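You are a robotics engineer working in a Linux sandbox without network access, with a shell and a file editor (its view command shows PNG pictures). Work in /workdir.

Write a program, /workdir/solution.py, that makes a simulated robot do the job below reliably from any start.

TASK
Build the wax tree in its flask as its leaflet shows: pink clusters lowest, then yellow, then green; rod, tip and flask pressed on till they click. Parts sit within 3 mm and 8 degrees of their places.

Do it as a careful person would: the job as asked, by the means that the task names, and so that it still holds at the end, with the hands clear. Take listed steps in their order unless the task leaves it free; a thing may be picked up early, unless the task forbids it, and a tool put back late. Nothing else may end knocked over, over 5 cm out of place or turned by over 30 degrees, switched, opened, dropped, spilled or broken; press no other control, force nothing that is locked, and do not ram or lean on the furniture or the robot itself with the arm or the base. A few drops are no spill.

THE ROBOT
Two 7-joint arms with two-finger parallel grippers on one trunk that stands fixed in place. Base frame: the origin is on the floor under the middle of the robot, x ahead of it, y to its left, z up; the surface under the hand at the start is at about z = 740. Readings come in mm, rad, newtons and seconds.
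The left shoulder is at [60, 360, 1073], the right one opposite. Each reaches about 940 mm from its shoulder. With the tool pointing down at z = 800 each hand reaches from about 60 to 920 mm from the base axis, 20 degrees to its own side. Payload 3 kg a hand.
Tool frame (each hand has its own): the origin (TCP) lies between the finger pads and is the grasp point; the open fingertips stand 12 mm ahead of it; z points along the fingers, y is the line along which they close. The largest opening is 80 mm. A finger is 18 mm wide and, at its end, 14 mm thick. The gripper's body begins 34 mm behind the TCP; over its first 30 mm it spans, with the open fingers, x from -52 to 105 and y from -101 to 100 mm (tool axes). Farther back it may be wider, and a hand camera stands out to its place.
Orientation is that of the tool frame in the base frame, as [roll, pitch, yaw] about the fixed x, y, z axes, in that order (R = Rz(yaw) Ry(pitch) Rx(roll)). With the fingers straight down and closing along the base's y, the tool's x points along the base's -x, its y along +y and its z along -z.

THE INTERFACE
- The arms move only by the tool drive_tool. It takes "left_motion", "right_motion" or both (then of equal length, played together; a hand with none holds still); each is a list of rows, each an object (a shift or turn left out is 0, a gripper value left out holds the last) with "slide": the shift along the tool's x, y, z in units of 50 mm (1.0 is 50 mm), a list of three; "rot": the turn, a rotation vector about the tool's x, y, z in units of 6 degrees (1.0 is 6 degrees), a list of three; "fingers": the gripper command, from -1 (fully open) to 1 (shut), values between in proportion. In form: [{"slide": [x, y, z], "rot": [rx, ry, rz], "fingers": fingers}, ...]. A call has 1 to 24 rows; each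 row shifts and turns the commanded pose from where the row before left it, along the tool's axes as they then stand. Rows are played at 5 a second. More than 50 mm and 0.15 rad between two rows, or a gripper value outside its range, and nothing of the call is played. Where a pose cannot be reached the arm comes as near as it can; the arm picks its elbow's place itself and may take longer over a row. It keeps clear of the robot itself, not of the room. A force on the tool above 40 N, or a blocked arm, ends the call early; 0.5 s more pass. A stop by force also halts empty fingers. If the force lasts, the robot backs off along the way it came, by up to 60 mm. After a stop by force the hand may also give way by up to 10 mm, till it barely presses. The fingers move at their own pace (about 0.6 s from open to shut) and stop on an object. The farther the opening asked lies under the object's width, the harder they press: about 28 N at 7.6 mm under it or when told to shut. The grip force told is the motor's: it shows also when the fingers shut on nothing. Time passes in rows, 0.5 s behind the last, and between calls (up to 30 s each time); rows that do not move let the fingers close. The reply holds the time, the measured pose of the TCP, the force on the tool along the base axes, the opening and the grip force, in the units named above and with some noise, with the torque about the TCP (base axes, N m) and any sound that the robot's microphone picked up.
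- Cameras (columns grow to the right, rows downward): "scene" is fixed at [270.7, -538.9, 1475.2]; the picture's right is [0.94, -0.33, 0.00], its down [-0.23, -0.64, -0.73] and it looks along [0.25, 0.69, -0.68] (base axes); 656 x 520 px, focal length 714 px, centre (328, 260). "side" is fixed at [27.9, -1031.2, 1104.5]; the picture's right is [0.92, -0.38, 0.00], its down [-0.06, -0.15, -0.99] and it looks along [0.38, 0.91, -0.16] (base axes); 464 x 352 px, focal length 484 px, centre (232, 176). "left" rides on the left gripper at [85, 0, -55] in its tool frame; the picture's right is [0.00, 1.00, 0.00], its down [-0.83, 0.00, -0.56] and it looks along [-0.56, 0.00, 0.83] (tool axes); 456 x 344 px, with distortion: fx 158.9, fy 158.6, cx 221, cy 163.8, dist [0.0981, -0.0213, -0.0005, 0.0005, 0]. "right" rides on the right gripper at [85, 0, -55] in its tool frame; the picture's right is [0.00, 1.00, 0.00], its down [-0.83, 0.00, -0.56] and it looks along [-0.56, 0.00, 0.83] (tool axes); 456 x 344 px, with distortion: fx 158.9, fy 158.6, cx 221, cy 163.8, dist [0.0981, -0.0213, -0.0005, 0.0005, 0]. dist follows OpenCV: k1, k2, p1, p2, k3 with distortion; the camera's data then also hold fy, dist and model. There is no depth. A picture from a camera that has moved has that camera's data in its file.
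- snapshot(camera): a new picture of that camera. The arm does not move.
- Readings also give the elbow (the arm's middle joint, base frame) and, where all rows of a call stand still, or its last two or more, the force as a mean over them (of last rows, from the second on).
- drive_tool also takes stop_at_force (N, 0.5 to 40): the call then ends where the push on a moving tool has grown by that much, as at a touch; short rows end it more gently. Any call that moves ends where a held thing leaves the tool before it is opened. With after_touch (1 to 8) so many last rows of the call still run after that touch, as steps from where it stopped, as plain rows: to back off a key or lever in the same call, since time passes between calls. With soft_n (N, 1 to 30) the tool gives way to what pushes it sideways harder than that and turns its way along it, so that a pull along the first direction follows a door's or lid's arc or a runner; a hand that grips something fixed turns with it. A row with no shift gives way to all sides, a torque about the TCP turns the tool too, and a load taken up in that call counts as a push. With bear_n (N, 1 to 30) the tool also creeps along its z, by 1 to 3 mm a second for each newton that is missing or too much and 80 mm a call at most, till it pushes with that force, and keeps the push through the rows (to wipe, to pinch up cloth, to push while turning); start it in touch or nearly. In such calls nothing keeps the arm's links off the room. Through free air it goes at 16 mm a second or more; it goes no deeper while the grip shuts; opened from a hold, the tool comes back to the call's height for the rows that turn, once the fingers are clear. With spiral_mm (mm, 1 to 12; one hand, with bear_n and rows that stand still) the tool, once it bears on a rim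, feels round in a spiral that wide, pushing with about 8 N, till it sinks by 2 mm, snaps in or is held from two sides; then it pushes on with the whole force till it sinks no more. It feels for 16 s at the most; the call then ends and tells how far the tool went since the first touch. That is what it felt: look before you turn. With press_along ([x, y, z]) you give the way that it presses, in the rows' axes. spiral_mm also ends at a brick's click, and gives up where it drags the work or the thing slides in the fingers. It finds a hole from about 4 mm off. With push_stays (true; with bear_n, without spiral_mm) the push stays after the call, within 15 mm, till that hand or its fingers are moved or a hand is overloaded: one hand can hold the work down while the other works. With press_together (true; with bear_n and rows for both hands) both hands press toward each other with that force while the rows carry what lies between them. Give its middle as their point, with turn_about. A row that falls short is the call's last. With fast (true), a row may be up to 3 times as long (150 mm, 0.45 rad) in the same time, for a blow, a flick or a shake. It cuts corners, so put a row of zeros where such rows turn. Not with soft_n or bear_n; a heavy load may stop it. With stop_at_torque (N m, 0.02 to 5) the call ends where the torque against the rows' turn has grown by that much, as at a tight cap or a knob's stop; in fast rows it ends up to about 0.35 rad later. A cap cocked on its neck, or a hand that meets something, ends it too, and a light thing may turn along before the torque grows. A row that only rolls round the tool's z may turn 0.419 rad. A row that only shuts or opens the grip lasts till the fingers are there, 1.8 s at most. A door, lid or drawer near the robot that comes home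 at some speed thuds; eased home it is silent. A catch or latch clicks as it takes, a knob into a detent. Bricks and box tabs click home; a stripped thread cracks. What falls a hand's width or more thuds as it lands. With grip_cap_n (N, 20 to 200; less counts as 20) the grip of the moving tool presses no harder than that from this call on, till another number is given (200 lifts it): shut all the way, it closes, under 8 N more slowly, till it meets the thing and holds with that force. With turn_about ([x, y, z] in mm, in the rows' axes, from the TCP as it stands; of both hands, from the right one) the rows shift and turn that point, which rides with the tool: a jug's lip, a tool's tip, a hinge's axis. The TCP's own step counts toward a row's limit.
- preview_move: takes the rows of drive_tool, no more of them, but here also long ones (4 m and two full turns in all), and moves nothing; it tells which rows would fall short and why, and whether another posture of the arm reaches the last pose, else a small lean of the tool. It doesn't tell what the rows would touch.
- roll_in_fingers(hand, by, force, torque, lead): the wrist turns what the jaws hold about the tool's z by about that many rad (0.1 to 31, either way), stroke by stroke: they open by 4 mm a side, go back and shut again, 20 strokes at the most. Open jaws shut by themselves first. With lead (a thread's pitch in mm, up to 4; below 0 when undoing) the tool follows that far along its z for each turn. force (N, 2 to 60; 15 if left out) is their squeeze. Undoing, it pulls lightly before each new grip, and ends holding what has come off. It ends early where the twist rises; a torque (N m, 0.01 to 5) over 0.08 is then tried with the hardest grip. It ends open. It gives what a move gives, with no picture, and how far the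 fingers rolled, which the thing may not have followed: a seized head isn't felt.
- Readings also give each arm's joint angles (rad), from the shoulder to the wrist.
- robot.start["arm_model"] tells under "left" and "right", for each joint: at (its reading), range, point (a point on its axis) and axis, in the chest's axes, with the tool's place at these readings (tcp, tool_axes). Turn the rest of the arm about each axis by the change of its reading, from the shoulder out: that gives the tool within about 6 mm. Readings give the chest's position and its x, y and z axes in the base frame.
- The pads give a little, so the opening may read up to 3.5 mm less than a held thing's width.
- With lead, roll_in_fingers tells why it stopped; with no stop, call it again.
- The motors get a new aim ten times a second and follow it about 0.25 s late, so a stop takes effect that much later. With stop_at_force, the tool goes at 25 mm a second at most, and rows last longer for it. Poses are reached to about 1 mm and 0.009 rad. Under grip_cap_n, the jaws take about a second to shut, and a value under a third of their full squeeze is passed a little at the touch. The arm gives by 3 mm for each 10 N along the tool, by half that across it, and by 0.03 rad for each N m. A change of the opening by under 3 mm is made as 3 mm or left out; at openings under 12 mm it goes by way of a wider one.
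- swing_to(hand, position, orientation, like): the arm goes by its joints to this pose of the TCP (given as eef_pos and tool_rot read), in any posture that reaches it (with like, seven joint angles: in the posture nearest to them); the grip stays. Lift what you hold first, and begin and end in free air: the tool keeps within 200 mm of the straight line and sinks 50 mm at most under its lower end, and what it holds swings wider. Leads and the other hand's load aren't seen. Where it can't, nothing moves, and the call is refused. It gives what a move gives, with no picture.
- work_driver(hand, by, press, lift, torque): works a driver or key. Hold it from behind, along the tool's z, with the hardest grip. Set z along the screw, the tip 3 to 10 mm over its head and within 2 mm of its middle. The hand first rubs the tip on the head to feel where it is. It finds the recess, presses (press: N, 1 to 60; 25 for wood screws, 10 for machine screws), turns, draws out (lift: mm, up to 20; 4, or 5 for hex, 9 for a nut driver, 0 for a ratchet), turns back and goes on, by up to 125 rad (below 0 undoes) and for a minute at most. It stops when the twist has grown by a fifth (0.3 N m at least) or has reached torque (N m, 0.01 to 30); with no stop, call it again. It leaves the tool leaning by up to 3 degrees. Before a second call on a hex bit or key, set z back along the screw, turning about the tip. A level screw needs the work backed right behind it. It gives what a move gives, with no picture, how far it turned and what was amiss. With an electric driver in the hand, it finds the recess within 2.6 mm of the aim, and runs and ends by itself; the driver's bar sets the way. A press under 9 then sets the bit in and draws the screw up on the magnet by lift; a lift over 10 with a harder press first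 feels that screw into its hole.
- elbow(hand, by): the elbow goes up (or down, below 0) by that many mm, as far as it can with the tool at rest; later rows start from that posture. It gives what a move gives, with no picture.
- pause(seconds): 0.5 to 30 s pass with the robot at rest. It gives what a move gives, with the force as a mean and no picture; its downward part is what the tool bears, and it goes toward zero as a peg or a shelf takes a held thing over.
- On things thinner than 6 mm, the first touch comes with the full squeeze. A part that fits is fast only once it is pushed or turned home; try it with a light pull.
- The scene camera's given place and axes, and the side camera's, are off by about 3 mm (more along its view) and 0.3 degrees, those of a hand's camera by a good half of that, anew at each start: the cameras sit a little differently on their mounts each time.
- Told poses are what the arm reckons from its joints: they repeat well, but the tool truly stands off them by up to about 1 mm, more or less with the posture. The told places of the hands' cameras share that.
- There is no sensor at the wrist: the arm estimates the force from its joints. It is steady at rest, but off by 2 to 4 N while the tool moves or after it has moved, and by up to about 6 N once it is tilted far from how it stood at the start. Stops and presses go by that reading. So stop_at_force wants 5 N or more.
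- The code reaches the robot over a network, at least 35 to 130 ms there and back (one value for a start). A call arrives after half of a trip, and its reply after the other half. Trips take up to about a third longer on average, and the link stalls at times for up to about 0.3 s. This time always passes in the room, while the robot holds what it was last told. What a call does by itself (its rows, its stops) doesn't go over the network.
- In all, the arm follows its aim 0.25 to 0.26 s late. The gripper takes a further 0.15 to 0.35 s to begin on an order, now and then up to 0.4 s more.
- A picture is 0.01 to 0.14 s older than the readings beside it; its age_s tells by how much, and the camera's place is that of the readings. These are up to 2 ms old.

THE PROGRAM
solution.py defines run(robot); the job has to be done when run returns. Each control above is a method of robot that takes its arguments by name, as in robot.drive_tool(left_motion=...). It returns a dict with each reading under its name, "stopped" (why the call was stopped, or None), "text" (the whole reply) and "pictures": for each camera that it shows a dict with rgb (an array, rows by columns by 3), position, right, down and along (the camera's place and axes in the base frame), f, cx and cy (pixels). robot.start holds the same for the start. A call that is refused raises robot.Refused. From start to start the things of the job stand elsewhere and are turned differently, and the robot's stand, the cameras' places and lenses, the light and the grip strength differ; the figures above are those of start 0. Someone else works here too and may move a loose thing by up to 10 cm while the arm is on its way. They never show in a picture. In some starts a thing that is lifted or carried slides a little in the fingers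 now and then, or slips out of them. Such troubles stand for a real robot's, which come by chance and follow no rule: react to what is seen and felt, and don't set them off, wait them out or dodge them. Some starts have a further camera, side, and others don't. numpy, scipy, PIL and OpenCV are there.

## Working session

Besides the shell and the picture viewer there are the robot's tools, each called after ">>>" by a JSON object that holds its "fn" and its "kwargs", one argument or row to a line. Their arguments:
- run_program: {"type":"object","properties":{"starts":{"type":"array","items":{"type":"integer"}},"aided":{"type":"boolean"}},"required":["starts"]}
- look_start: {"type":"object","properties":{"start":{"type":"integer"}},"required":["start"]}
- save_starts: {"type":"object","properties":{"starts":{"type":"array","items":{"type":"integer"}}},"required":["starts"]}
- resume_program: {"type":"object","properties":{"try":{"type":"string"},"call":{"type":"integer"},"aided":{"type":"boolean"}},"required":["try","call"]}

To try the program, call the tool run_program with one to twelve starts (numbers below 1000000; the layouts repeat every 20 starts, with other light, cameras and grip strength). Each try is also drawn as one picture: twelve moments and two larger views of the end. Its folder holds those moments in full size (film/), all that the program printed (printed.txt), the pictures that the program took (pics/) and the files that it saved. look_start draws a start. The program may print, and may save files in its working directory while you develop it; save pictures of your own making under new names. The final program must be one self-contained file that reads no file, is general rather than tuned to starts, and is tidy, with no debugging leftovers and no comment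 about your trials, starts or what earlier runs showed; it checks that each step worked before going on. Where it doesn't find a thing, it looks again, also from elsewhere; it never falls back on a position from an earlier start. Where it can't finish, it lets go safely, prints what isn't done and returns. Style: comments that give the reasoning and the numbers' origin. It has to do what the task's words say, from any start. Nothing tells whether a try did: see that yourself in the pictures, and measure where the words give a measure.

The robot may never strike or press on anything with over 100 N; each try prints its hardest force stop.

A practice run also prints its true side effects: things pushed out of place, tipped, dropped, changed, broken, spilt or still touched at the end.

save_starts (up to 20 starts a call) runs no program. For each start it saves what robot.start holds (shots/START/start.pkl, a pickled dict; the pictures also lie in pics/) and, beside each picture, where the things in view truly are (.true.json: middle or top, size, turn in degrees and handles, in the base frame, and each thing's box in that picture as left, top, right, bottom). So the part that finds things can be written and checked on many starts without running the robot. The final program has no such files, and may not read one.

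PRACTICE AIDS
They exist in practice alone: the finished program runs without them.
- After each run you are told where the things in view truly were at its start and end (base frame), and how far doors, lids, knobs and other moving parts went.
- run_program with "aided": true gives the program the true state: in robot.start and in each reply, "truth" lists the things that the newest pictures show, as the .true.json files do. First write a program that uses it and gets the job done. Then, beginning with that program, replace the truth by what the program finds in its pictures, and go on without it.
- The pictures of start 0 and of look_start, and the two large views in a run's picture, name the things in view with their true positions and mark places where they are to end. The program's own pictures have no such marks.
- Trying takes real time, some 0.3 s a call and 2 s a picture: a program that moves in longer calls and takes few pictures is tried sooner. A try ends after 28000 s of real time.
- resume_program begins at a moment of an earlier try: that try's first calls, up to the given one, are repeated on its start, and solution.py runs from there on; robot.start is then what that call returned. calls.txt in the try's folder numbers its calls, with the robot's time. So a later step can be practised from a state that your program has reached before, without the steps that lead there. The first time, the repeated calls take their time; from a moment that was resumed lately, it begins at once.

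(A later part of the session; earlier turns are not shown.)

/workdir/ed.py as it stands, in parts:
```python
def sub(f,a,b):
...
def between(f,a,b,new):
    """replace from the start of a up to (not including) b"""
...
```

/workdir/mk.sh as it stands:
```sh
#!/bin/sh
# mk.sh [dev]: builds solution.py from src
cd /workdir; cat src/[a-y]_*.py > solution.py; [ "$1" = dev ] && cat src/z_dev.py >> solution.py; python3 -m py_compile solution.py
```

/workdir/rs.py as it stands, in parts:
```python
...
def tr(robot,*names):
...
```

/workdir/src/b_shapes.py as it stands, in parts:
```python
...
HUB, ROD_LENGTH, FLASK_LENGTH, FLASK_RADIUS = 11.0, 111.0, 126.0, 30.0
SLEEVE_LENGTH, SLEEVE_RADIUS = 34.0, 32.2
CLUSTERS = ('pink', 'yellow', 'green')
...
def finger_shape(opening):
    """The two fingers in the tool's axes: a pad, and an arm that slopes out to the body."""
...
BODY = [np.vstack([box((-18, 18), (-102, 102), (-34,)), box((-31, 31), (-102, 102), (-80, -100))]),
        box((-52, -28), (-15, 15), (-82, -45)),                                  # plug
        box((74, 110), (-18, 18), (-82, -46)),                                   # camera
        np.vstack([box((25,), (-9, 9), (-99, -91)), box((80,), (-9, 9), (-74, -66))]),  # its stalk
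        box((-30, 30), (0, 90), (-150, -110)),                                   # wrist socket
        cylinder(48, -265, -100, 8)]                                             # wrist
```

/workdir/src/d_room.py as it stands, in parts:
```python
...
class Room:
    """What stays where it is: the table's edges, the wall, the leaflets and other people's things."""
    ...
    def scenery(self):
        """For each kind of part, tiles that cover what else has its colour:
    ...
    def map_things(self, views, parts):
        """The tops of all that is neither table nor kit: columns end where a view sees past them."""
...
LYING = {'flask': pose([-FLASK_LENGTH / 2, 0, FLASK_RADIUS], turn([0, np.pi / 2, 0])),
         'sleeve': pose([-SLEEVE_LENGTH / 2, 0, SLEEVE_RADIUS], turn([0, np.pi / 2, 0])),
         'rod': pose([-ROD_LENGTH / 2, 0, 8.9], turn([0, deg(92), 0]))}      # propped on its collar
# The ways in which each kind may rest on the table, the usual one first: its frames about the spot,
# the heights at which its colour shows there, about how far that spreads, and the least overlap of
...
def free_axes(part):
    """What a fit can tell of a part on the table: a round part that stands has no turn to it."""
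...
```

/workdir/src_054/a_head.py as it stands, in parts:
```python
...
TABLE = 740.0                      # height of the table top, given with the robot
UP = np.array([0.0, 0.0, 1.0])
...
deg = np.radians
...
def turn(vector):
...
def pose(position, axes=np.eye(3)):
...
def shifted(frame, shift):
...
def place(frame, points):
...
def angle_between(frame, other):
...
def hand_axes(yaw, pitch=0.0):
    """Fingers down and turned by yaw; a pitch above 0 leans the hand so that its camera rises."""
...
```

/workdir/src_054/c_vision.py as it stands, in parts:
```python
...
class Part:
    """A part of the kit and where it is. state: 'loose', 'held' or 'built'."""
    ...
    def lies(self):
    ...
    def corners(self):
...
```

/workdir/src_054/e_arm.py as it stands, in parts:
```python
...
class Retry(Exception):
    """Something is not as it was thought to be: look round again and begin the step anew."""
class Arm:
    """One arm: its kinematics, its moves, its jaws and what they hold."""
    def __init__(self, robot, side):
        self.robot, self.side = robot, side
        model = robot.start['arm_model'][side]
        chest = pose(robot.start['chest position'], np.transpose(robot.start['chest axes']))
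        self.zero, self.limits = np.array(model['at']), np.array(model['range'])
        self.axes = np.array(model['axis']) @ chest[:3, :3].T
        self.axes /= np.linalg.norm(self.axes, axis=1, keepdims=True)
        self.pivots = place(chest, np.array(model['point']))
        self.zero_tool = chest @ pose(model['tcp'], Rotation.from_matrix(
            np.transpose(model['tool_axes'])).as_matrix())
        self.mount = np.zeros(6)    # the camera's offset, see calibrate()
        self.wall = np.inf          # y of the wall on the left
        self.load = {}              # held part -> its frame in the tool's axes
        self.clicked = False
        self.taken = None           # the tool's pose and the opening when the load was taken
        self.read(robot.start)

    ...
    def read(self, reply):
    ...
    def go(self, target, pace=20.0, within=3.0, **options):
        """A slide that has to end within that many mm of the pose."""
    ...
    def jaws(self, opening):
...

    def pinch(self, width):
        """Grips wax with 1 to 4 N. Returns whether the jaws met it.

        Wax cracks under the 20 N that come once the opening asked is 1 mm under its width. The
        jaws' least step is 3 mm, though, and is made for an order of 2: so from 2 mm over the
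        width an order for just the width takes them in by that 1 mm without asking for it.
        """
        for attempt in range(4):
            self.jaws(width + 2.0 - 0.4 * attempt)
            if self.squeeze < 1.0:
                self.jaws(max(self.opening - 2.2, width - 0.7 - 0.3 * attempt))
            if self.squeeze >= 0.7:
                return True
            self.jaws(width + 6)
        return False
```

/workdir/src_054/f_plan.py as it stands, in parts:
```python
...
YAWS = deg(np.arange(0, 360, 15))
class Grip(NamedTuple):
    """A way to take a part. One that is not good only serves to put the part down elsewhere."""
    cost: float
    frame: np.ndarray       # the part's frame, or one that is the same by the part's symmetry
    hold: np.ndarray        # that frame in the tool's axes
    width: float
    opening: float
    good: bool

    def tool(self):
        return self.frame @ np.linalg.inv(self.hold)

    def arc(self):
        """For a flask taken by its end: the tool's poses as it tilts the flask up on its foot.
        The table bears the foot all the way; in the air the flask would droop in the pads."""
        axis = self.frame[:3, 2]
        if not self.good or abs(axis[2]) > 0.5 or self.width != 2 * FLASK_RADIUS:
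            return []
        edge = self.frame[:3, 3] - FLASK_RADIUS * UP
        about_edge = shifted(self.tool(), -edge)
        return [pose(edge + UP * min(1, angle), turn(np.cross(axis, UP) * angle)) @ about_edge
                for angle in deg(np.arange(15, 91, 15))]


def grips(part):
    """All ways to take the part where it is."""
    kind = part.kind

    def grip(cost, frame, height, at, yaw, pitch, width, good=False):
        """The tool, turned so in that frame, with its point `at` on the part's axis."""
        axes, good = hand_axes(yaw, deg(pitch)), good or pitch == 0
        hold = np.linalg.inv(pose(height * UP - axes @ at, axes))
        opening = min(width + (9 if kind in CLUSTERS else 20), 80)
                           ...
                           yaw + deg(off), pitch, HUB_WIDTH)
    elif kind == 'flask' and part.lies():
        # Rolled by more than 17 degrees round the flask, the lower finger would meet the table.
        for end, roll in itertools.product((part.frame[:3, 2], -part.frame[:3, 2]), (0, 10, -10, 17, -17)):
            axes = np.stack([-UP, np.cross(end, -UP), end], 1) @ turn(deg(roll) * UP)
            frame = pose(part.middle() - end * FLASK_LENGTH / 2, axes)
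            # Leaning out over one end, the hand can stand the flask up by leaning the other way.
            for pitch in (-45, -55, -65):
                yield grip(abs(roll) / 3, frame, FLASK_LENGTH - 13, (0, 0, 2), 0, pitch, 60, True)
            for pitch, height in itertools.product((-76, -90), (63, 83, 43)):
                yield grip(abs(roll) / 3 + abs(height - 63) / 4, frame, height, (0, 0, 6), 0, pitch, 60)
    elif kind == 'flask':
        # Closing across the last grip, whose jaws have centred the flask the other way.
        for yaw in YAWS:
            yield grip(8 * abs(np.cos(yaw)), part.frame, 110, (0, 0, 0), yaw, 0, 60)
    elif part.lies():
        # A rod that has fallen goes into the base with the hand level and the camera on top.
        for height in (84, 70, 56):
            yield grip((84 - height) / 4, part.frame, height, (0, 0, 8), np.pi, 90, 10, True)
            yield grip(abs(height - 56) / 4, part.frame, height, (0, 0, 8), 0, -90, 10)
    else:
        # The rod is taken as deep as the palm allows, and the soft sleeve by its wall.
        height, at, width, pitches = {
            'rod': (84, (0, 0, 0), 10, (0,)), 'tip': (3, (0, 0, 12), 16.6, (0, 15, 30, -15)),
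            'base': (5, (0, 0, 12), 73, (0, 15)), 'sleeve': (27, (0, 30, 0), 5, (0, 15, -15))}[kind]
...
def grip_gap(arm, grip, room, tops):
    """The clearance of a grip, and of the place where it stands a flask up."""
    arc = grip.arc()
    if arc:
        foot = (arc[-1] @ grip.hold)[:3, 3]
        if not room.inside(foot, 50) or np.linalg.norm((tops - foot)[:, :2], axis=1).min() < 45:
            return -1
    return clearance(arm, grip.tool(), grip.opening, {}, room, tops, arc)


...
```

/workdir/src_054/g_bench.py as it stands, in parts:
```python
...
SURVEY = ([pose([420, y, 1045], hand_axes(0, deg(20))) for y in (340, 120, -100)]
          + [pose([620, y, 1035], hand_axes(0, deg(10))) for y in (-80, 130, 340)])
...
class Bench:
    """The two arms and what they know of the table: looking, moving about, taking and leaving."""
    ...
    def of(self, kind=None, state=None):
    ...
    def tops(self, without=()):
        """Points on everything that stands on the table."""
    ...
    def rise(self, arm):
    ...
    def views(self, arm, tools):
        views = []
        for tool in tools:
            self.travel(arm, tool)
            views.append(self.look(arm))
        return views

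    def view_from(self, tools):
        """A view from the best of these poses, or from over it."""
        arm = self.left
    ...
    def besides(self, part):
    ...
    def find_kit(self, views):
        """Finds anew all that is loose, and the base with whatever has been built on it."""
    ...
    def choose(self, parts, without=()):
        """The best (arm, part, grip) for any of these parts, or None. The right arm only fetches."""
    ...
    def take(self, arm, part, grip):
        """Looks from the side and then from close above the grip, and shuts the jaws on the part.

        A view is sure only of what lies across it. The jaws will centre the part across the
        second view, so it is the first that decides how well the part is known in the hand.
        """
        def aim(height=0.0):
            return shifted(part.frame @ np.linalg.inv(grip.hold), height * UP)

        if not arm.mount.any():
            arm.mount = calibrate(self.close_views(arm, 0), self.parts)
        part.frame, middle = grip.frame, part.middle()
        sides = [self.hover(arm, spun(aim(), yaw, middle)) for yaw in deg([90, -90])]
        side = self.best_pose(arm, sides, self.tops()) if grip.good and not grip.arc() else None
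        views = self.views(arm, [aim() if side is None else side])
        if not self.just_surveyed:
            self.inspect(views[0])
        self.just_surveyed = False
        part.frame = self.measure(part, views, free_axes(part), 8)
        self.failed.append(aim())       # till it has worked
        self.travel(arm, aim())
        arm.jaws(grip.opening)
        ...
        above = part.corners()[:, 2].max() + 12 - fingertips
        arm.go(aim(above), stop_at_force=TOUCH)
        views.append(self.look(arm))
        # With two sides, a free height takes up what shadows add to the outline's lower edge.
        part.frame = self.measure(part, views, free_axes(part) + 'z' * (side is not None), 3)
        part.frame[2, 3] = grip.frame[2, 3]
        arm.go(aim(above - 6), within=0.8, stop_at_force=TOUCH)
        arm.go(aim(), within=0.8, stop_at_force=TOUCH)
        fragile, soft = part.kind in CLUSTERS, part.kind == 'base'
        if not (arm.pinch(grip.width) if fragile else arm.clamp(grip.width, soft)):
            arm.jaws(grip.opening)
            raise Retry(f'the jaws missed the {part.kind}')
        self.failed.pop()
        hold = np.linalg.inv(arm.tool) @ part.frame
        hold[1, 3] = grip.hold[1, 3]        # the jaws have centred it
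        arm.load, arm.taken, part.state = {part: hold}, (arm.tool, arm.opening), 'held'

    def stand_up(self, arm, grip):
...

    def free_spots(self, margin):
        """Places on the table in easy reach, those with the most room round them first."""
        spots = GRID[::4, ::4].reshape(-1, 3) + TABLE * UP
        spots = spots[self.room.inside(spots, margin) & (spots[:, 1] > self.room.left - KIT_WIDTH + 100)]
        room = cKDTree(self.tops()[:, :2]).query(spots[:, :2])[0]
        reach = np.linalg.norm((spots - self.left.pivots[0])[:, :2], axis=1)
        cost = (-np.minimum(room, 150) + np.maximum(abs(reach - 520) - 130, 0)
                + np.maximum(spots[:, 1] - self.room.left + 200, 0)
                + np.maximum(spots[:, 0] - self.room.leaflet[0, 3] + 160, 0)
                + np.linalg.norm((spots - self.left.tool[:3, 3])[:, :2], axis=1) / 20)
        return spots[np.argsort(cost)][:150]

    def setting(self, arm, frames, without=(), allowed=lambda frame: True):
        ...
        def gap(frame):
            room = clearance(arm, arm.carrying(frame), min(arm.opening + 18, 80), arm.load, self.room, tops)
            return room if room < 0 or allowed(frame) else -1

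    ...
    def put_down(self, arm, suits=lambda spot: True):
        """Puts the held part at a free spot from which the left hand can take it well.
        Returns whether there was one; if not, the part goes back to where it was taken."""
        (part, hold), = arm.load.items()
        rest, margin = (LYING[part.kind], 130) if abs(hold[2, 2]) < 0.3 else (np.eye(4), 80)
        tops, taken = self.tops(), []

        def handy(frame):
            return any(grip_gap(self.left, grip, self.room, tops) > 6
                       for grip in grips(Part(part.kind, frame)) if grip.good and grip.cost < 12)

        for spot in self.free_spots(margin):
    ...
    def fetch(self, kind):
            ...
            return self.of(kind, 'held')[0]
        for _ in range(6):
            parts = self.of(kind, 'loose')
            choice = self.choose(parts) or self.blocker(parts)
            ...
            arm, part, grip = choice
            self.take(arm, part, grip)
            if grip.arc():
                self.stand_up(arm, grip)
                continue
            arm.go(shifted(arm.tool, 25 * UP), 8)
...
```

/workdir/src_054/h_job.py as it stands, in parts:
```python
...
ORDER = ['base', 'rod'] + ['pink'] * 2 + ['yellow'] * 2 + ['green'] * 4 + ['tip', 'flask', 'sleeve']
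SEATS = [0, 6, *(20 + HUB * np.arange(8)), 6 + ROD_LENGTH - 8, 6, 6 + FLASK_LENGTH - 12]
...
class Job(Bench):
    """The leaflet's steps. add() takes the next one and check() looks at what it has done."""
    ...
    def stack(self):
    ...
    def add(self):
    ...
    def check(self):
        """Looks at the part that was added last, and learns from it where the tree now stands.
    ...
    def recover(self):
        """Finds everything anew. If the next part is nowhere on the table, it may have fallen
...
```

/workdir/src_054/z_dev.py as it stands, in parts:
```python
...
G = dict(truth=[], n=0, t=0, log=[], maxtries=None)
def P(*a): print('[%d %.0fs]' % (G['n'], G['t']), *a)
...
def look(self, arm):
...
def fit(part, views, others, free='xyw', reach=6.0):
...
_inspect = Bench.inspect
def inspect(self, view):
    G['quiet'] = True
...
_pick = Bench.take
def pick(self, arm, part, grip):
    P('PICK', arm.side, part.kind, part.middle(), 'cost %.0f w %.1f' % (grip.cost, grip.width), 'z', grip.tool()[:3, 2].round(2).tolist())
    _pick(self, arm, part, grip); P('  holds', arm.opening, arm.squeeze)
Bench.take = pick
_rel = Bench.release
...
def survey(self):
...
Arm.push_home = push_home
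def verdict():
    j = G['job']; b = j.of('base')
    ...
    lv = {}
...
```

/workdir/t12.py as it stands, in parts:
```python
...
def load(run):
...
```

```bash
cd /workdir; cat > p_tmp.py <<'E'
from ed import *
between('f_plan.py',"    good: bool\n","def grips(part):",'''    good: bool
    tipping: tuple = ()     # for a part that has to be tipped over first: its way, in its own frame

    def tool(self):
        return self.frame @ np.linalg.inv(self.hold)

    def arc(self):
        """The tool's poses as it tips the part."""
        return [self.frame @ step @ np.linalg.inv(self.hold) for step in self.tipping]

    def tipped(self, edge, toward, angle):
        """The same grip, for tipping the part over that edge by so many degrees.
        The table bears it all the way; in the air it would droop in the pads."""
        steps = [pose(edge + UP * min(1, a), turn(np.cross(UP, toward) * a)) @ shifted(self.frame, -edge)
                 for a in deg(np.arange(15, angle + 1, 15))]
        return self._replace(tipping=tuple(np.linalg.inv(self.frame) @ steps))


''')
sub('f_plan.py',"""                yield grip(abs(roll) / 3, frame, FLASK_LENGTH - 13, (0, 0, 2), 0, pitch, 60, True)
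""","""                yield grip(abs(roll) / 3, frame, FLASK_LENGTH - 13, (0, 0, 2), 0, pitch, 60, True
                           ).tipped(frame[:3, 3] - FLASK_RADIUS * UP, -end, 90)
""")
sub('f_plan.py',"""    elif part.lies():
        # A rod""","""    elif kind == 'sleeve' and part.lies():
        # A sleeve that has fallen is taken across its width and tipped till it drops on its foot.
        middle, width = SLEEVE_LENGTH / 2, 2 * SLEEVE_RADIUS
        frame = pose(part.frame[:3, 3], np.stack([-UP, np.cross(UP, part.frame[:3, 2]), part.frame[:3, 2]], 1))
        yield grip(-20, frame, middle, (0, 0, 4), np.pi, 65, width, True
                   ).tipped(frame[:3, 3] - SLEEVE_RADIUS * UP, -frame[:3, 2], 75)
        for yaw, pitch in ((0, -90), (np.pi, 90)):
            yield grip(0, frame, middle, (0, 0, 6), yaw, pitch, width)
    elif kind == 'sleeve' and part.frame[2, 2] < 0:
        # Upside down, it goes over on its side once it is tipped by 66 degrees.
        for yaw in YAWS:
            taken = grip(-30, part.frame, SLEEVE_LENGTH / 2, (0, 0, 4), yaw, 155, 2 * SLEEVE_RADIUS, True)
            toward = np.cross(taken.tool()[:3, 1], UP)
            yield taken.tipped(part.frame[:3, 3] + SLEEVE_RADIUS * toward - SLEEVE_LENGTH * UP, toward, 75)
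    elif part.lies():
        # A rod""")
E
python3 p_tmp.py; cat > t32.py <<'E'
exec(open('tb.py').read())
for f in (pose([600,100,740])@LYING['sleeve'], pose([600,100,774],np.diag([1.,-1,-1]))):
    p=Part('sleeve',f); print('mid',p.middle())
    for g in list(grips(p))[:3]:
        print(g.cost,g.good)
        for t in [g.tool()]+g.arc():
            q=Part('sleeve',t@g.hold)
            print('  tcp',t[:3,3],'z',t[:3,2],'x',t[:3,0],'axis',q.frame[:3,2],'low %.1f body %.1f fing %.1f'%(q.corners()[:,2].min(),place(t,np.vstack(BODY))[:,2].min(),place(t,np.vstack(finger_shape(60)))[:,2].min()))
        if f[2,2]<-.5: break
E
python3 t32.py
```

```text
mid [600.  100.  772.2]
-7.0 True
  tcp [601.69 100.   775.83] z [-0.42 -0.   -0.91] x [ 0.91 -0.   -0.42] axis [1. 0. 0.] low 740.0 body 771.0 fing 761.1
  tcp [591.78 100.   779.7 ] z [-0.17 -0.   -0.98] x [ 0.98 -0.   -0.17] axis [0.97 0.   0.26] low 740.3 body 805.9 fing 766.3
  tcp [581.27 100.   780.89] z [ 0.09 -0.   -1.  ] x [ 1.   -0.    0.09] axis [0.87 0.   0.5 ] low 740.5 body 813.2 fing 768.2
  tcp [570.88 100.   779.33] z [ 0.34 -0.   -0.94] x [ 0.94 -0.    0.34] axis [0.71 0.   0.71] low 740.8 body 803.8 fing 765.0
  tcp [561.32 100.   775.1 ] z [ 0.57 -0.   -0.82] x [ 0.82 -0.    0.57] axis [0.5  0.   0.87] low 741.0 body 782.1 fing 760.1
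  tcp [553.23 100.   768.33] z [ 0.77 -0.   -0.64] x [ 0.64 -0.    0.77] axis [0.26 0.   0.97] low 741.0 body 757.4 fing 753.7
38.0 False
  tcp [600.  100.  778.2] z [-0.  0. -1.] x [-1.  0.  0.] axis [1. 0. 0.] low 740.0 body 812.2 fing 766.2
38.0 False
  tcp [600.  100.  778.2] z [-0. -0. -1.] x [ 1. -0.  0.] axis [1. 0. 0.] low 740.0 body 812.2 fing 766.2
mid [600. 100. 757.]
1.0 True
  tcp [601.69 100.   760.63] z [-0.42  0.   -0.91] x [ 0.91  0.   -0.42] axis [ 0.  0. -1.] low 740.0 body 755.8 fing 745.9
  tcp [595.2  100.   768.96] z [-0.17  0.   -0.98] x [ 0.98  0.   -0.17] axis [ 0.26  0.   -0.97] low 740.3 body 795.2 fing 755.6
  tcp [586.84 100.   775.33] z [ 0.09  0.   -1.  ] x [1.   0.   0.09] axis [ 0.5   0.   -0.87] low 740.5 body 807.6 fing 762.6
  tcp [577.18 100.   779.33] z [ 0.34  0.   -0.94] x [0.94 0.   0.34] axis [ 0.71  0.   -0.71] low 740.8 body 803.8 fing 765.0
  tcp [566.88 100.   780.66] z [ 0.57  0.   -0.82] x [0.82 0.   0.57] axis [ 0.87  0.   -0.5 ] low 741.0 body 787.7 fing 765.7
  tcp [556.65 100.   779.07] z [ 0.77  0.   -0.64] x [0.64 0.   0.77] axis [ 0.97  0.   -0.26] low 741.0 body 768.2 fing 764.5
```

```bash
cd /workdir; cat > p_tmp.py <<'E'
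from ed import *
between('f_plan.py',"    elif kind == 'sleeve' and part.lies():","    elif part.lies():\n        # A rod",'''    elif kind == 'sleeve' and part.frame[2, 2] < 0.5:
        yield from fallen_sleeve_grips(part)
''')
sub('f_plan.py','''def grips(part):
''','''def fallen_sleeve_grips(part):
    """It is tipped from its side onto its foot, or from its top onto its side, to which it goes
    over at 66 degrees. Where the hand has no room to lean, it is first carried elsewhere."""
    middle, axis = part.middle(), part.frame[:3, 2]

    def grip(height, yaw, pitch, width, good):
        tool = pose(middle + height * UP, hand_axes(yaw, deg(pitch))) @ pose([0, 0, -4])
        return Grip(20 * (not good), part.frame, np.linalg.inv(tool) @ part.frame,
                    width, min(width + 20, 80), good)

    to_foot = np.arctan2(-axis[1], -axis[0])
    for yaw in (to_foot, to_foot + np.pi) if part.lies() else YAWS:
        toward = turn(yaw * UP)[:, 0]
        yield grip(0, yaw, 0, 2 * SLEEVE_RADIUS, False)
        if part.lies():
            yield grip(SLEEVE_RADIUS - 2, yaw + np.pi / 2, 0, SLEEVE_LENGTH, False)
        if toward @ axis < 0.5:
            edge = [*middle[:2], TABLE] + toward * ((part.corners() - middle) @ toward).max()
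            yield grip(0, yaw, -25, 2 * SLEEVE_RADIUS, True).tipped(edge, toward, 75)


def grips(part):
''')
E
python3 p_tmp.py; python3 t32.py | cut -c1-150 | head -14; ls shots | tr '\n' ' '
cat > e6.py <<'E'

import pickle
MOUNT=[-0.8042, 1.3403, -1.0573, 0.000183, -0.000173, 0.001466]
def stub(robot, foot=(515,-51)):
    job = Job(robot); job.left.mount = np.array(MOUNT); job.left.jaws(80)
    job.left.go(shifted(job.left.tool, max(0, 950 - job.left.tool[2, 3]) * UP))
    views = job.views(job.left, SURVEY); job.room = Room(views); job.left.wall = job.room.wall
    for i, (k, s) in enumerate(zip(ORDER[:-1], SEATS)):
        p = Part(k, pose([*foot, 740 + s], turn(i * np.pi / 2 * UP))); p.state = 'built'; job.parts.append(p)
    job.pressed = {'rod', 'tip', 'flask'}
    for v in views: v.scenery = job.room.scenery()
    job.find_kit(views); job.room.map_things(views, job.parts); job.just_surveyed = True
    return job
def TS(job, tag):
    job.look(job.left); print(tag, G['n'], [(t['centre'], t['yaw'], t['tilt']) for t in G['truth'] if t['name'] == 'flask sleeve'], job.left.opening, job.left.squeeze)
E
cat > e7.py <<'E'
def _run(robot):
    job = stub(robot); arm = job.left; part, = job.of('sleeve'); TS(job, 'start')
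    def clamp(width, soft):
        for w in ([width - 3, 0] if width < 40 else [58, 52, 46, 40]):
            arm.jaws(w); print('ask', w, arm.opening, arm.squeeze)
        return True
    arm.clamp = clamp
    for width in (34, 64.4):
        gs = [(grip_gap(arm, g, job.room, job.tops([part])), i, g) for i, g in enumerate(grips(part))]
        print([(round(a, 1), g.width, g.good) for a, _, g in gs])
        gap, _, g = max(x for x in gs if abs(x[2].width - width) < 1 and not x[2].good)
        if gap < 0: continue
        job.take(arm, part, g); TS(job, 'taken'); arm.go(shifted(arm.tool, 25 * UP), 8); TS(job, 'up'); job.rise(arm); TS(job, 'high')
        job.put_down(arm); TS(job, 'put'); print(part.middle())
G['all'] = False
E
./mk.sh dev; python3 - <<'E'
import pickle,glob
s=pickle.load(open('/workdir/shots/6/start.pkl','rb')); print(s.keys())
E
```

```text
mid [600.  100.  772.2]
20 False
  tcp [600.  100.  776.2] z [ 0.  0. -1.] x [1. 0. 0.] axis [1. 0. 0.] low 740.0 body 810.2 fing 764.2
20 False
  tcp [600.  100.  806.4] z [ 0.  0. -1.] x [-0.  1.  0.] axis [1. 0. 0.] low 740.0 body 840.4 fing 794.4
0 True
  tcp [601.69 100.   775.83] z [-0.42 -0.   -0.91] x [ 0.91  0.   -0.42] axis [1. 0. 0.] low 740.0 body 771.0 fing 761.1
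  tcp [591.78 100.   779.7 ] z [-0.17 -0.   -0.98] x [ 0.98  0.   -0.17] axis [ 0.97 -0.    0.26] low 740.3 body 805.9 fing 766.3
  tcp [581.27 100.   780.89] z [ 0.09  0.   -1.  ] x [1.   0.   0.09] axis [ 0.87 -0.    0.5 ] low 740.5 body 813.2 fing 768.2
  tcp [570.88 100.   779.33] z [ 0.34  0.   -0.94] x [0.94 0.   0.34] axis [ 0.71 -0.    0.71] low 740.8 body 803.8 fing 765.0
  tcp [561.32 100.   775.1 ] z [ 0.57  0.   -0.82] x [0.82 0.   0.57] axis [ 0.5  -0.    0.87] low 741.0 body 782.1 fing 760.1
  tcp [553.23 100.   768.33] z [ 0.77  0.   -0.64] x [0.64 0.   0.77] axis [ 0.26 -0.    0.97] low 741.0 body 757.4 fing 753.7
mid [600. 100. 757.]
20 False
0 1 10 11 12 13 14 15 16 17 18 19 2 3 4 5 6 7 8 9 dict_keys(['stopped', 'text', 'time', 'left_eef_pos', 'left_tool_rot', 'left_ft_force', 'left_torque', 'left_gripper_width', 'left_grip_force', 'left_joint angles', 'left_elbow', 'right_eef_pos', 'right_tool_rot', 'right_ft_force', 'right_torque', 'right_gripper_width', 'right_grip_force', 'right_joint angles', 'right_elbow', 'chest position', 'chest axes', 'pictures', 'arm_model'])
```

>>> {"fn": "save_starts", "kwargs": {
  "starts": [1006]
}}

```text
shots/1006: start.pkl, pics/000_scene.true.json, pics/000_right.true.json, pics/000_left.true.json, pics/000_side.true.json
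```

```bash
cd /workdir; cat > rs2.sh <<'E'
#!/bin/sh
# rs2.sh START files... : dev build + START + files
cd /workdir; ./mk.sh dev; python3 -c "
import pickle
s=pickle.load(open('shots/$1/start.pkl','rb')); print('\nSTART=%r'%{k:s[k] for k in ('arm_model','chest position','chest axes')})" >> solution.py
shift; cat "$@" >> solution.py; python3 -m py_compile solution.py
E
chmod +x rs2.sh; sed -i 's/if not l.startswith(.\[.)\]\[-14:\]/if not l.startswith("[")][-G.get("tail", 14):]/' src/z_dev.py; grep -n 'tail' src/z_dev.py; sed -i "s/^G\['all'\] = False/G['tail'] = 40/" e7.py; ./rs2.sh 1006 e6.py e7.py
```

```text
125:    print('\n'.join(l[:130] for l in (lines[-40:] if G.get('all') else [l for l in lines if not l.startswith("[")][-G.get("tail", 14):])))
```

>>> {"fn": "resume_program", "kwargs": {
  "try": "054_start1006",
  "call": 651,
  "aided": true
}}

```text
start 1006: the program ran to its end; ended at 1107 s after 92 calls; force stops 0; side effects: none; picture: runs/056_start1006/film.png
truly, at the start (base frame, mm): sprue base middle [514.0, -51.0, 748.0], turned -122.0 degrees; bead cluster middle [799.0, 232.0, 746.0], turned -118.0 degrees; bead cluster middle [503.0, 46.0, 746.0], turned -137.0 degrees; disc cluster middle [492.0, 261.0, 746.0], turned 123.0 degrees; disc cluster middle [642.0, 26.0, 746.0], turned -57.0 degrees; earring cluster middle [828.0, 171.0, 746.0], turned -175.0 degrees; earring cluster middle [610.0, 153.0, 746.0], turned -51.0 degrees; earring cluster middle [721.0, 381.0, 746.0], turned 164.0 degrees; earring cluster middle [597.0, 305.0, 746.0], turned 21.0 degrees; flask sleeve middle [648.0, -65.0, 757.0], turned -34.0 degrees; sprue rod middle [755.0, 20.0, 805.0], turned -90.0 degrees; wax tip middle [743.0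, 201.0, 747.0], turned -24.0 degrees; casting flask middle [790.0, -120.0, 770.0], turned 11.0 degrees; end plate middle [608.0, -280.0, 753.0], turned -90.0 degrees; hatch panel middle [740.0, -263.0, 786.0], turned 180.0 degrees; barrel panel middle [740.0, -305.0, 786.0], turned 0.0 degrees
truly, at the end (base frame, mm): sprue base middle [515.0, -51.0, 748.0], turned -122.0 degrees; bead cluster middle [514.0, -51.0, 766.0], turned 146.0 degrees; disc cluster middle [514.0, -51.0, 787.0], turned -33.0 degrees; disc cluster middle [514.0, -51.0, 798.0], turned 57.0 degrees; earring cluster middle [515.0, -51.0, 832.0], turned 148.0 degrees; earring cluster middle [515.0, -50.0, 821.0], turned 58.0 degrees; flask sleeve middle [609.0, 130.0, 773.0], turned 31.0 degrees; sprue rod middle [515.0, -51.0, 802.0], turned -90.0 degrees; wax tip middle [515.0, -51.0, 857.0], turned -24.0 degrees; casting flask middle [515.0, -51.0, 809.0], turned 177.0 degrees; wax tree leaflet middle [984.0, 88.0, 873.0], turned -91.0 degrees; bearing bush middle [508.0, -425.0, 748.0], turned -90.0 degrees; hatch panel middle [740.0, -263.0, 786.0], turned 180.0 degrees; end plate middle [608.0, -280.0, 753.0], turned -90.0 degrees
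start 21 [([622.0, -48.0, 773.0], -127.0, 90)] 79.7 0.0
ask 31.0 31.1 1.7
ask 0 15.8 38.0
taken 36 [([623.0, -46.0, 773.0], -109.0, 89)] 15.8 38.0
up 38 [([623.0, -46.0, 797.0], -109.0, 89)] 15.8 38.1
high 40 [([622.0, -47.0, 935.0], -109.0, 89)] 15.8 38.3
put 56 [([606.0, 137.0, 772.0], -164.0, 90)] 33.7 0.0
ask 58 57.8 0.6
ask 52 49.6 2.2
ask 46 44.5 2.9
ask 40 39.9 6.9
taken 72 [([606.0, 137.0, 772.0], -74.0, 90)] 39.9 6.9
up 74 [([605.0, 137.0, 797.0], 115.0, 90)] 39.6 5.7
high 76 [([606.0, 137.0, 933.0], 110.0, 90)] 39.8 6.0
put 92 [([609.0, 130.0, 773.0], 31.0, 90)] 57.5 0.2
yaws [0, 1, 1, 1, 2, 2, 2, 2] tilts [0, 0, 0, 0, 0, 0, 0, 0]
rod z746 t0 d0 tip z849 t0 d0 flask z746 t0 d0
[92 1107s] cpu 2
```

```bash
cd /workdir; cat > x3.py <<'E'
def go(robot, arm):
    print({k: robot.start[k] for k in ('stopped', 'left_eef_pos', 'left_tool_rot', 'left_ft_force', 'left_torque', 'left_gripper_width', 'left_joint angles')})
    print(tr(robot, 'flask sleeve', 'casting'))
    robot.snapshot(camera='scene')
    r = robot.pause(seconds=0.5); print(r['left_eef_pos'], r['left_ft_force'])
    r = robot.drive_tool(left_motion=[{'slide': [0, 0, -0.4]}] * 3 + [{}]); print(r['left_eef_pos'], r['left_ft_force'])
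E
python3 rs.py 1006 x3.py
```

```text
(no output)
```

>>> {"fn": "resume_program", "kwargs": {
  "try": "054_start1006",
  "call": 924,
  "aided": true
}}

```text
start 1006: the program ran to its end; ended at 1360 s after 4 calls; force stops 0; side effects: none; picture: runs/057_start1006/film.png
truly, at the start (base frame, mm): sprue base middle [514.0, -51.0, 748.0], turned -122.0 degrees; bead cluster middle [799.0, 232.0, 746.0], turned -118.0 degrees; bead cluster middle [503.0, 46.0, 746.0], turned -137.0 degrees; disc cluster middle [492.0, 261.0, 746.0], turned 123.0 degrees; disc cluster middle [642.0, 26.0, 746.0], turned -57.0 degrees; earring cluster middle [828.0, 171.0, 746.0], turned -175.0 degrees; earring cluster middle [610.0, 153.0, 746.0], turned -51.0 degrees; earring cluster middle [721.0, 381.0, 746.0], turned 164.0 degrees; earring cluster middle [597.0, 305.0, 746.0], turned 21.0 degrees; flask sleeve middle [648.0, -65.0, 757.0], turned -34.0 degrees; sprue rod middle [755.0, 20.0, 805.0], turned -90.0 degrees; wax tip middle [743.0, 201.0, 747.0], turned -24.0 degrees; casting flask middle [790.0, -120.0, 770.0], turned 11.0 degrees; end plate middle [608.0, -280.0, 753.0], turned -90.0 degrees; hatch panel middle [740.0, -263.0, 786.0], turned 180.0 degrees; barrel panel middle [740.0, -305.0, 786.0], turned 0.0 degrees
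truly, at the end (base frame, mm): sprue base middle [515.0, -51.0, 748.0], turned -122.0 degrees; flask sleeve middle [622.0, -46.0, 772.0], turned 58.0 degrees; wax tip middle [515.0, -51.0, 857.0], turned -24.0 degrees; casting flask middle [515.0, -51.0, 809.0], turned 177.0 degrees; hatch panel middle [740.0, -263.0, 786.0], turned 180.0 degrees; end plate middle [608.0, -280.0, 753.0], turned -90.0 degrees; barrel panel middle [740.0, -305.0, 786.0], turned 0.0 degrees; barrel panel middle [740.0, -343.0, 786.0], turned 0.0 degrees; wax tree leaflet middle [984.0, 88.0, 873.0], turned -91.0 degrees; shaft spacer middle [575.0, -398.0, 751.0], turned -90.0 degrees; bearing bush middle [508.0, -425.0, 748.0], turned -90.0 degrees; contact ring middle [565.0, -454.0, 746.0], turned -90.0 degrees
{'stopped': None, 'left_eef_pos': [626.9, -25.1, 801.5], 'left_tool_rot': [3.138, -0.005, -0.005], 'left_ft_force': [0.2, -1.8, 1.8], 'left_torque': [0.25, -0.29, -0.13], 'left_gripper_width': 25.1, 'left_joint angles': [0.571, 0.777, 0.03, 1.642, -0.031, 0.719, -2.531]}
flask sleeve [622. -46.] z733.0 t90 | casting flask [515. -51.] z746.0 t0
[625.8, -23.8, 798.3] [-3.5, 0.7, 8.0]
[625.9, -23.9, 857.4] [-0.7, -1.4, -0.5]
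```

```bash
cd /workdir; cat > p_tmp.py <<'E'
from ed import *
between('f_plan.py',"    def arc(self):","def fallen_sleeve_grips",'''    def tipped(self, edge, toward):
        """The same grip, for tipping the part by a quarter turn over that edge of it.
        The table bears it all the way; in the air it would droop in the pads."""
        steps = [pose(edge + UP * min(1, angle), turn(np.cross(UP, toward) * angle))
                 for angle in deg(np.arange(15, 91, 15))]
        return self._replace(tipping=tuple(np.linalg.inv(self.frame) @ steps @ shifted(self.frame, -edge)))

    def arc(self):
        """The tool's poses while tipping, as far as the hand's body stays off the table."""
        tools = [self.frame @ step @ np.linalg.inv(self.hold) for step in self.tipping]
        return [tool for tool in tools if place(tool, np.vstack(BODY))[:, 2].min() > TABLE + 12]


''')
sub('e_arm.py',"""        self.taken = None           # the tool's pose and the opening when the load was taken
""","""        self.grip = None            # how the load is held
        self.taken = None           # the tool's pose and the opening when it was taken
""")
between('e_arm.py',"    def clamp(","    def pinch(",'''    def clamp(self, width, give):
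        """Grips with the full force, or a soft thing by `give` mm. Returns whether the jaws met it."""
        self.jaws(width - give if give else 0)
        return self.squeeze > 2 and max(width - give - 4, 2) < self.opening < width + 2

''')
sub('g_bench.py','''        second view, so it is the first that decides how well the part is known in the hand.
        """
''','''        second view, so it is the first that decides how well the part is known in the hand.
        Returns False where the close look has shown that the part needs another grip.
        """
''')
sub('g_bench.py','''        views.append(self.look(arm))
        # With two''','''        views.append(self.look(arm))
        if part.kind == 'sleeve' and grip.good and self.swap_ends(part, views):
            self.failed.pop()
            return False
        # With two''')
sub('g_bench.py','''    def inspect(self, view):''','''    def swap_ends(self, sleeve, views):
        """Turns the sleeve's frame end for end if that fits the views better, and says so.
        Only a close look through it tells: the true way round then gains 0.03 or more."""
        other_way = sleeve.frame @ pose(SLEEVE_LENGTH * UP, turn([np.pi, 0, 0]))
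        ends = Part('sleeve', sleeve.frame), Part('sleeve', other_way)
        kept, swapped = (fit(end, views, self.besides(sleeve), free_axes(end), 3) or 0 for end in ends)
        if swapped < kept + 0.005:
            return False
        sleeve.frame = ends[1].frame
        return True

    def inspect(self, view):''')
between('g_bench.py',"        fragile, soft =","    def free_spots",'''        # Both rubber parts push back with some 6 N or more when squeezed by so much.
        give = {'base': 8, 'sleeve': 0.38 * grip.width * (grip.width > 10)}.get(part.kind, 0)
        if not (arm.pinch(grip.width) if part.kind in CLUSTERS else arm.clamp(grip.width, give)):
            arm.jaws(grip.opening)
            raise Retry(f'the jaws missed the {part.kind}')
        self.failed.pop()
        hold = np.linalg.inv(arm.tool) @ part.frame
        hold[1, 3] = grip.hold[1, 3]        # the jaws have centred it
        arm.grip = grip._replace(frame=part.frame, hold=hold)
        arm.load, arm.taken, part.state = {part: hold}, (arm.tool, arm.opening), 'held'
        return True

    def tip_over(self, arm):
        part, = arm.load
        for tool in arm.grip.arc():
            arm.go(tool, 12, within=4)
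        arm.slide(shifted(arm.tool, -5 * UP), 2, stop_at_force=6)
        part.frame = shifted(arm.grip.frame @ arm.grip.tipping[-1], -UP)
        self.release(arm, 'loose')

    def release(self, arm, state):
        """Opens just enough to come free, and goes up."""
        part, = arm.load
        arm.load, part.state = {}, state
        arm.jaws(arm.grip.opening)
        arm.go(shifted(arm.tool, 30 * UP), 10)
        self.rise(arm)

''')
sub('g_bench.py',"min(arm.opening + 18, 80), arm.load","arm.grip.opening, arm.load")
sub('g_bench.py',"""            self.take(arm, part, grip)
            if grip.arc():
                self.stand_up(arm, grip)
""","""            if not self.take(arm, part, grip):
                continue
            if grip.tipping:
                self.tip_over(arm)
""")
sub('g_bench.py',"if grip.good and not grip.arc() else None","if grip.good and not grip.tipping else None")
sub('g_bench.py',"        for _ in range(6):\n            parts = self.of(kind, 'loose')","        for _ in range(8):\n            parts = self.of(kind, 'loose')")
sub('f_plan.py','"""The clearance of a grip, and of the place where it stands a flask up."""','"""The clearance of a grip, and of the place to which it tips the part."""')
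sub('z_dev.py',"    _pick(self, arm, part, grip); P('  holds', arm.opening, arm.squeeze)\n","    r = _pick(self, arm, part, grip); P('  holds', arm.opening, arm.squeeze, r); return r\n")
sub('z_dev.py',"def verdict():","""_se = Bench.swap_ends
def swap_ends(self, s, views):
    ov = [fit(Part('sleeve', f), views, self.besides(s), free_axes(s), 3) or 0 for f in (s.frame, s.frame @ pose(34 * UP, turn([np.pi, 0, 0])))]
    print('ends', G['n'], s.frame[:3, 2], '%.3f %.3f' % tuple(ov)); return _se(self, s, views)
Bench.swap_ends = swap_ends
_sl = Arm.slide
def slide(self, target, pace=20.0, **o):
    d = (target - self.tool)[:3, 3]; r = _sl(self, target, pace, **o)
    P('   slide', int('stop_at_force' in o), pace, d.round(1).tolist(), (target - self.tool)[:3, 3].round(1).tolist(), '%.1f' % (60 * angle_between(target, self.tool))); return r
Arm.slide = slide
def verdict():""")
E
python3 p_tmp.py; cat > e7.py <<'E'
def finish(job):
    for _ in range(4):
        try:
            job.add(); job.check(); TS(job, 'done'); return
        except Retry as e:
            print('Retry', G['n'], str(e)[:90]); job.recover()
_to = Bench.tip_over
def tip_over(self, arm):
    part, = arm.load; _to(self, arm); TS(self, 'tipped'); print(' thought', part.middle(), part.frame[:3, 2])
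Bench.tip_over = tip_over
_pd = Bench.put_down
def put_down(self, arm, *a):
    part, = arm.load; r = _pd(self, arm, *a); TS(self, 'put'); print(' thought', part.middle(), part.frame[:3, 2]); return r
Bench.put_down = put_down
def _run(robot):
    job = stub(robot); arm = job.left; part, = job.of('sleeve'); TS(job, 'start'); print(' thought', part.middle(), part.frame[:3, 2])
    # first tip it the wrong way, to have it upside down
    if part.frame[0, 2] < 0: part.frame = part.frame @ pose(34 * UP, turn([np.pi, 0, 0]))
    job.swap_ends = lambda *a: False
    while part.lies():
        a, _, g = job.choose([part]); job.take(a, part, g)
        if g.tipping: job.tip_over(a)
        else: job.rise(a); job.put_down(a)
    del job.swap_ends
    job.survey(); finish(job)
G['tail'] = 40
E
cat > p_tmp.py <<'E'
from ed import *
sub('g_bench.py',"""        rest, margin = (LYING[part.kind], 130) if abs(hold[2, 2]) < 0.3 else (np.eye(4), 80)
""","""        rest, margin = (LYING[part.kind], 130) if abs(hold[2, 2]) < 0.3 else (np.eye(4), 80)
        rest = END_FOR_END if hold[2, 2] > 0.3 else rest
""")
sub('g_bench.py',"""        other_way = sleeve.frame @ pose(SLEEVE_LENGTH * UP, turn([np.pi, 0, 0]))
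        ends = Part('sleeve', sleeve.frame), Part('sleeve', other_way)
""","""        ends = Part('sleeve', sleeve.frame), Part('sleeve', sleeve.frame @ END_FOR_END)
""")
sub('d_room.py',"# The ways in which each","END_FOR_END = pose(SLEEVE_LENGTH * UP, turn([np.pi, 0, 0]))                  # a sleeve upside down\n# The ways in which each")
E
python3 p_tmp.py; python3 t32.py | cut -c1-150 | tail -7; ./rs2.sh 1006 e6.py e7.py
```

```text
mid [600.  100.  772.2]Traceback (most recent call last):
  File "/workdir/t32.py", line 4, in <module>
    for g in list(grips(p))[:3]:
             ~~~~^^^^^^^^^^
  File "/workdir/src/f_plan.py", line 100, in grips
    yield from fallen_sleeve_grips(part)
  File "/workdir/src/f_plan.py", line 56, in fallen_sleeve_grips
    yield grip(0, yaw, -25, 2 * SLEEVE_RADIUS, True).tipped(edge, toward, 75)
          ~~~~~~~~~~~~~~~~~~~~~~~~~~~~~~~~~~~~~~~~~~~~~~~~~^^^^^^^^^^^^^^^^^^
TypeError: Grip.tipped() takes 3 positional arguments but 4 were given
```

>>> {"fn": "resume_program", "kwargs": {
  "try": "054_start1006",
  "call": 651,
  "aided": true
}}

```text
start 1006: the program ran to its end; ended at 1006 s after 21 calls; force stops 0; side effects: none; picture: runs/058_start1006/film.png
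truly, at the start (base frame, mm): sprue base middle [514.0, -51.0, 748.0], turned -122.0 degrees; bead cluster middle [799.0, 232.0, 746.0], turned -118.0 degrees; bead cluster middle [503.0, 46.0, 746.0], turned -137.0 degrees; disc cluster middle [492.0, 261.0, 746.0], turned 123.0 degrees; disc cluster middle [642.0, 26.0, 746.0], turned -57.0 degrees; earring cluster middle [828.0, 171.0, 746.0], turned -175.0 degrees; earring cluster middle [610.0, 153.0, 746.0], turned -51.0 degrees; earring cluster middle [721.0, 381.0, 746.0], turned 164.0 degrees; earring cluster middle [597.0, 305.0, 746.0], turned 21.0 degrees; flask sleeve middle [648.0, -65.0, 757.0], turned -34.0 degrees; sprue rod middle [755.0, 20.0, 805.0], turned -90.0 degrees; wax tip middle [743.0, 201.0, 747.0], turned -24.0 degrees; casting flask middle [790.0, -120.0, 770.0], turned 11.0 degrees; end plate middle [608.0, -280.0, 753.0], turned -90.0 degrees; hatch panel middle [740.0, -263.0, 786.0], turned 180.0 degrees; barrel panel middle [740.0, -305.0, 786.0], turned 0.0 degrees
truly, at the end (base frame, mm): sprue base middle [515.0, -51.0, 748.0], turned -122.0 degrees; flask sleeve middle [622.0, -48.0, 773.0], turned -127.0 degrees; wax tip middle [515.0, -51.0, 857.0], turned -24.0 degrees; casting flask middle [515.0, -51.0, 809.0], turned 177.0 degrees; bearing bush middle [508.0, -425.0, 748.0], turned -90.0 degrees
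start 21 [([622.0, -48.0, 773.0], -127.0, 90)] 79.7 0.0
 thought [622.4 -48.9 772.2] [-0.8  0.6  0. ]
Traceback (most recent call last):
  File "solution.py", line 1788, in run
    try: _run(Spy(robot)); verdict()
         ~~~~^^^^^^^^^^^^
  File "solution.py", line 1833, in _run
    a, _, g = job.choose([part]); job.take(a, part, g)
              ~~~~~~~~~~^^^^^^^^
  File "solution.py", line 1195, in choose
    for arm in (self.left, self.right) for part in parts for grip in grips(part)]
                                                                     ~~~~~^^^^^^
  File "solution.py", line 879, in grips
    yield from fallen_sleeve_grips(part)
  File "solution.py", line 835, in fallen_sleeve_grips
    yield grip(0, yaw, -25, 2 * SLEEVE_RADIUS, True).tipped(edge, toward, 75)
          ~~~~~~~~~~~~~~~~~~~~~~~~~~~~~~~~~~~~~~~~~~~~~~~~~^^^^^^^^^^^^^^^^^^
TypeError: Grip.tipped() takes 3 positional arguments but 4 were given

[21 1004s] cpu 1
```

```bash
cd /workdir; sed -i 's/tipped(edge, toward, 75)/tipped(edge, toward)/; s/\* UP, -end, 90)/* UP, -end)/' src/f_plan.py; python3 t32.py | cut -c1-150 | tail -7; ./rs2.sh 1006 e6.py e7.py
```

```text
  tcp [581.27 100.   780.89] z [ 0.09  0.   -1.  ] x [1.   0.   0.09] axis [ 0.87 -0.    0.5 ] low 740.5 body 813.2 fing 768.2
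  tcp [570.88 100.   779.33] z [ 0.34  0.   -0.94] x [0.94 0.   0.34] axis [ 0.71 -0.    0.71] low 740.8 body 803.8 fing 765.0
  tcp [561.32 100.   775.1 ] z [ 0.57  0.   -0.82] x [0.82 0.   0.57] axis [ 0.5  -0.    0.87] low 741.0 body 782.1 fing 760.1
  tcp [553.23 100.   768.33] z [ 0.77  0.   -0.64] x [0.64 0.   0.77] axis [ 0.26 -0.    0.97] low 741.0 body 757.4 fing 753.7
mid [600. 100. 757.]
20 False
  tcp [600. 100. 761.] z [ 0.  0. -1.] x [-1.  0.  0.] axis [ 0.  0. -1.] low 740.0 body 795.0 fing 749.0
```

>>> {"fn": "resume_program", "kwargs": {
  "try": "054_start1006",
  "call": 651,
  "aided": true
}}

```text
start 1006: the program ran to its end; ended at 1407 s after 293 calls; force stops 0; side effects: none; picture: runs/059_start1006/film.png
truly, at the start (base frame, mm): sprue base middle [514.0, -51.0, 748.0], turned -122.0 degrees; bead cluster middle [799.0, 232.0, 746.0], turned -118.0 degrees; bead cluster middle [503.0, 46.0, 746.0], turned -137.0 degrees; disc cluster middle [492.0, 261.0, 746.0], turned 123.0 degrees; disc cluster middle [642.0, 26.0, 746.0], turned -57.0 degrees; earring cluster middle [828.0, 171.0, 746.0], turned -175.0 degrees; earring cluster middle [610.0, 153.0, 746.0], turned -51.0 degrees; earring cluster middle [721.0, 381.0, 746.0], turned 164.0 degrees; earring cluster middle [597.0, 305.0, 746.0], turned 21.0 degrees; flask sleeve middle [648.0, -65.0, 757.0], turned -34.0 degrees; sprue rod middle [755.0, 20.0, 805.0], turned -90.0 degrees; wax tip middle [743.0, 201.0, 747.0], turned -24.0 degrees; casting flask middle [790.0, -120.0, 770.0], turned 11.0 degrees; end plate middle [608.0, -280.0, 753.0], turned -90.0 degrees; hatch panel middle [740.0, -263.0, 786.0], turned 180.0 degrees; barrel panel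 middle [740.0, -305.0, 786.0], turned 0.0 degrees
truly, at the end (base frame, mm): sprue base middle [515.0, -51.0, 748.0], turned -122.0 degrees; flask sleeve middle [514.0, -51.0, 877.0], turned 33.0 degrees; wax tip middle [515.0, -51.0, 857.0], turned -24.0 degrees; casting flask middle [515.0, -51.0, 809.0], turned 177.0 degrees; end plate middle [608.0, -280.0, 753.0], turned -90.0 degrees; hatch panel middle [740.0, -263.0, 786.0], turned 180.0 degrees; barrel panel middle [740.0, -305.0, 786.0], turned 0.0 degrees; shaft spacer middle [575.0, -398.0, 751.0], turned -90.0 degrees; barrel panel middle [740.0, -343.0, 786.0], turned 0.0 degrees; bearing bush middle [508.0, -425.0, 748.0], turned -90.0 degrees; contact ring middle [565.0, -454.0, 746.0], turned -90.0 degrees
start 21 [([622.0, -48.0, 773.0], -127.0, 90)] 79.7 0.0
 thought [622.3 -48.9 772.2] [-0.8  0.6  0. ]
put 50 [([609.0, 129.0, 773.0], 119.0, 90)] 79.7 0.1
 thought [610.1 129.5 772.2] [-0.9 -0.5  0. ]
tipped 72 [([652.0, 155.0, 757.0], 31.0, 180)] 79.9 0.0
 thought [652.5 154.4 757. ] [0. 0. 1.]
ends 107 [0. 0. 1.] 0.925 0.958
ends 116 [ 0. -0. -1.] 0.979 0.964
tipped 132 [([695.0, 180.0, 772.0], 30.0, 90)] 79.7 0.1
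 thought [695.2 179.7 772.2] [-0.9 -0.5 -0. ]
put 165 [([701.0, 200.0, 773.0], -165.0, 90)] 79.7 0.0
 thought [669.2 190.2 772.2] [-0.3  1.   0. ]
Retry 168 the sleeve is not where it should be
put 226 [([689.0, 212.0, 773.0], -165.0, 90)] 79.9 0.1
 thought [689.7 210.3 772.2] [-0.3  1.   0. ]
ends 234 [-0.3  1.   0. ] 0.954 0.942
tipped 248 [([701.0, 167.0, 757.0], 123.0, 0)] 79.7 0.0
 thought [702.6 163.6 757. ] [ 0. -0.  1.]
ends 258 [ 0. -0.  1.] 0.950 0.879
done 293 [([514.0, -51.0, 877.0], 33.0, 0)] 79.9 0.1
yaws [0, 1, 1, 1, 2, 2, 2, 2] tilts [0, 0, 0, 0, 0, 0, 0, 0]
tip z849 t0 d0 flask z746 t0 d0 sleeve z860 t0 d1
[293 1407s] cpu 10
```

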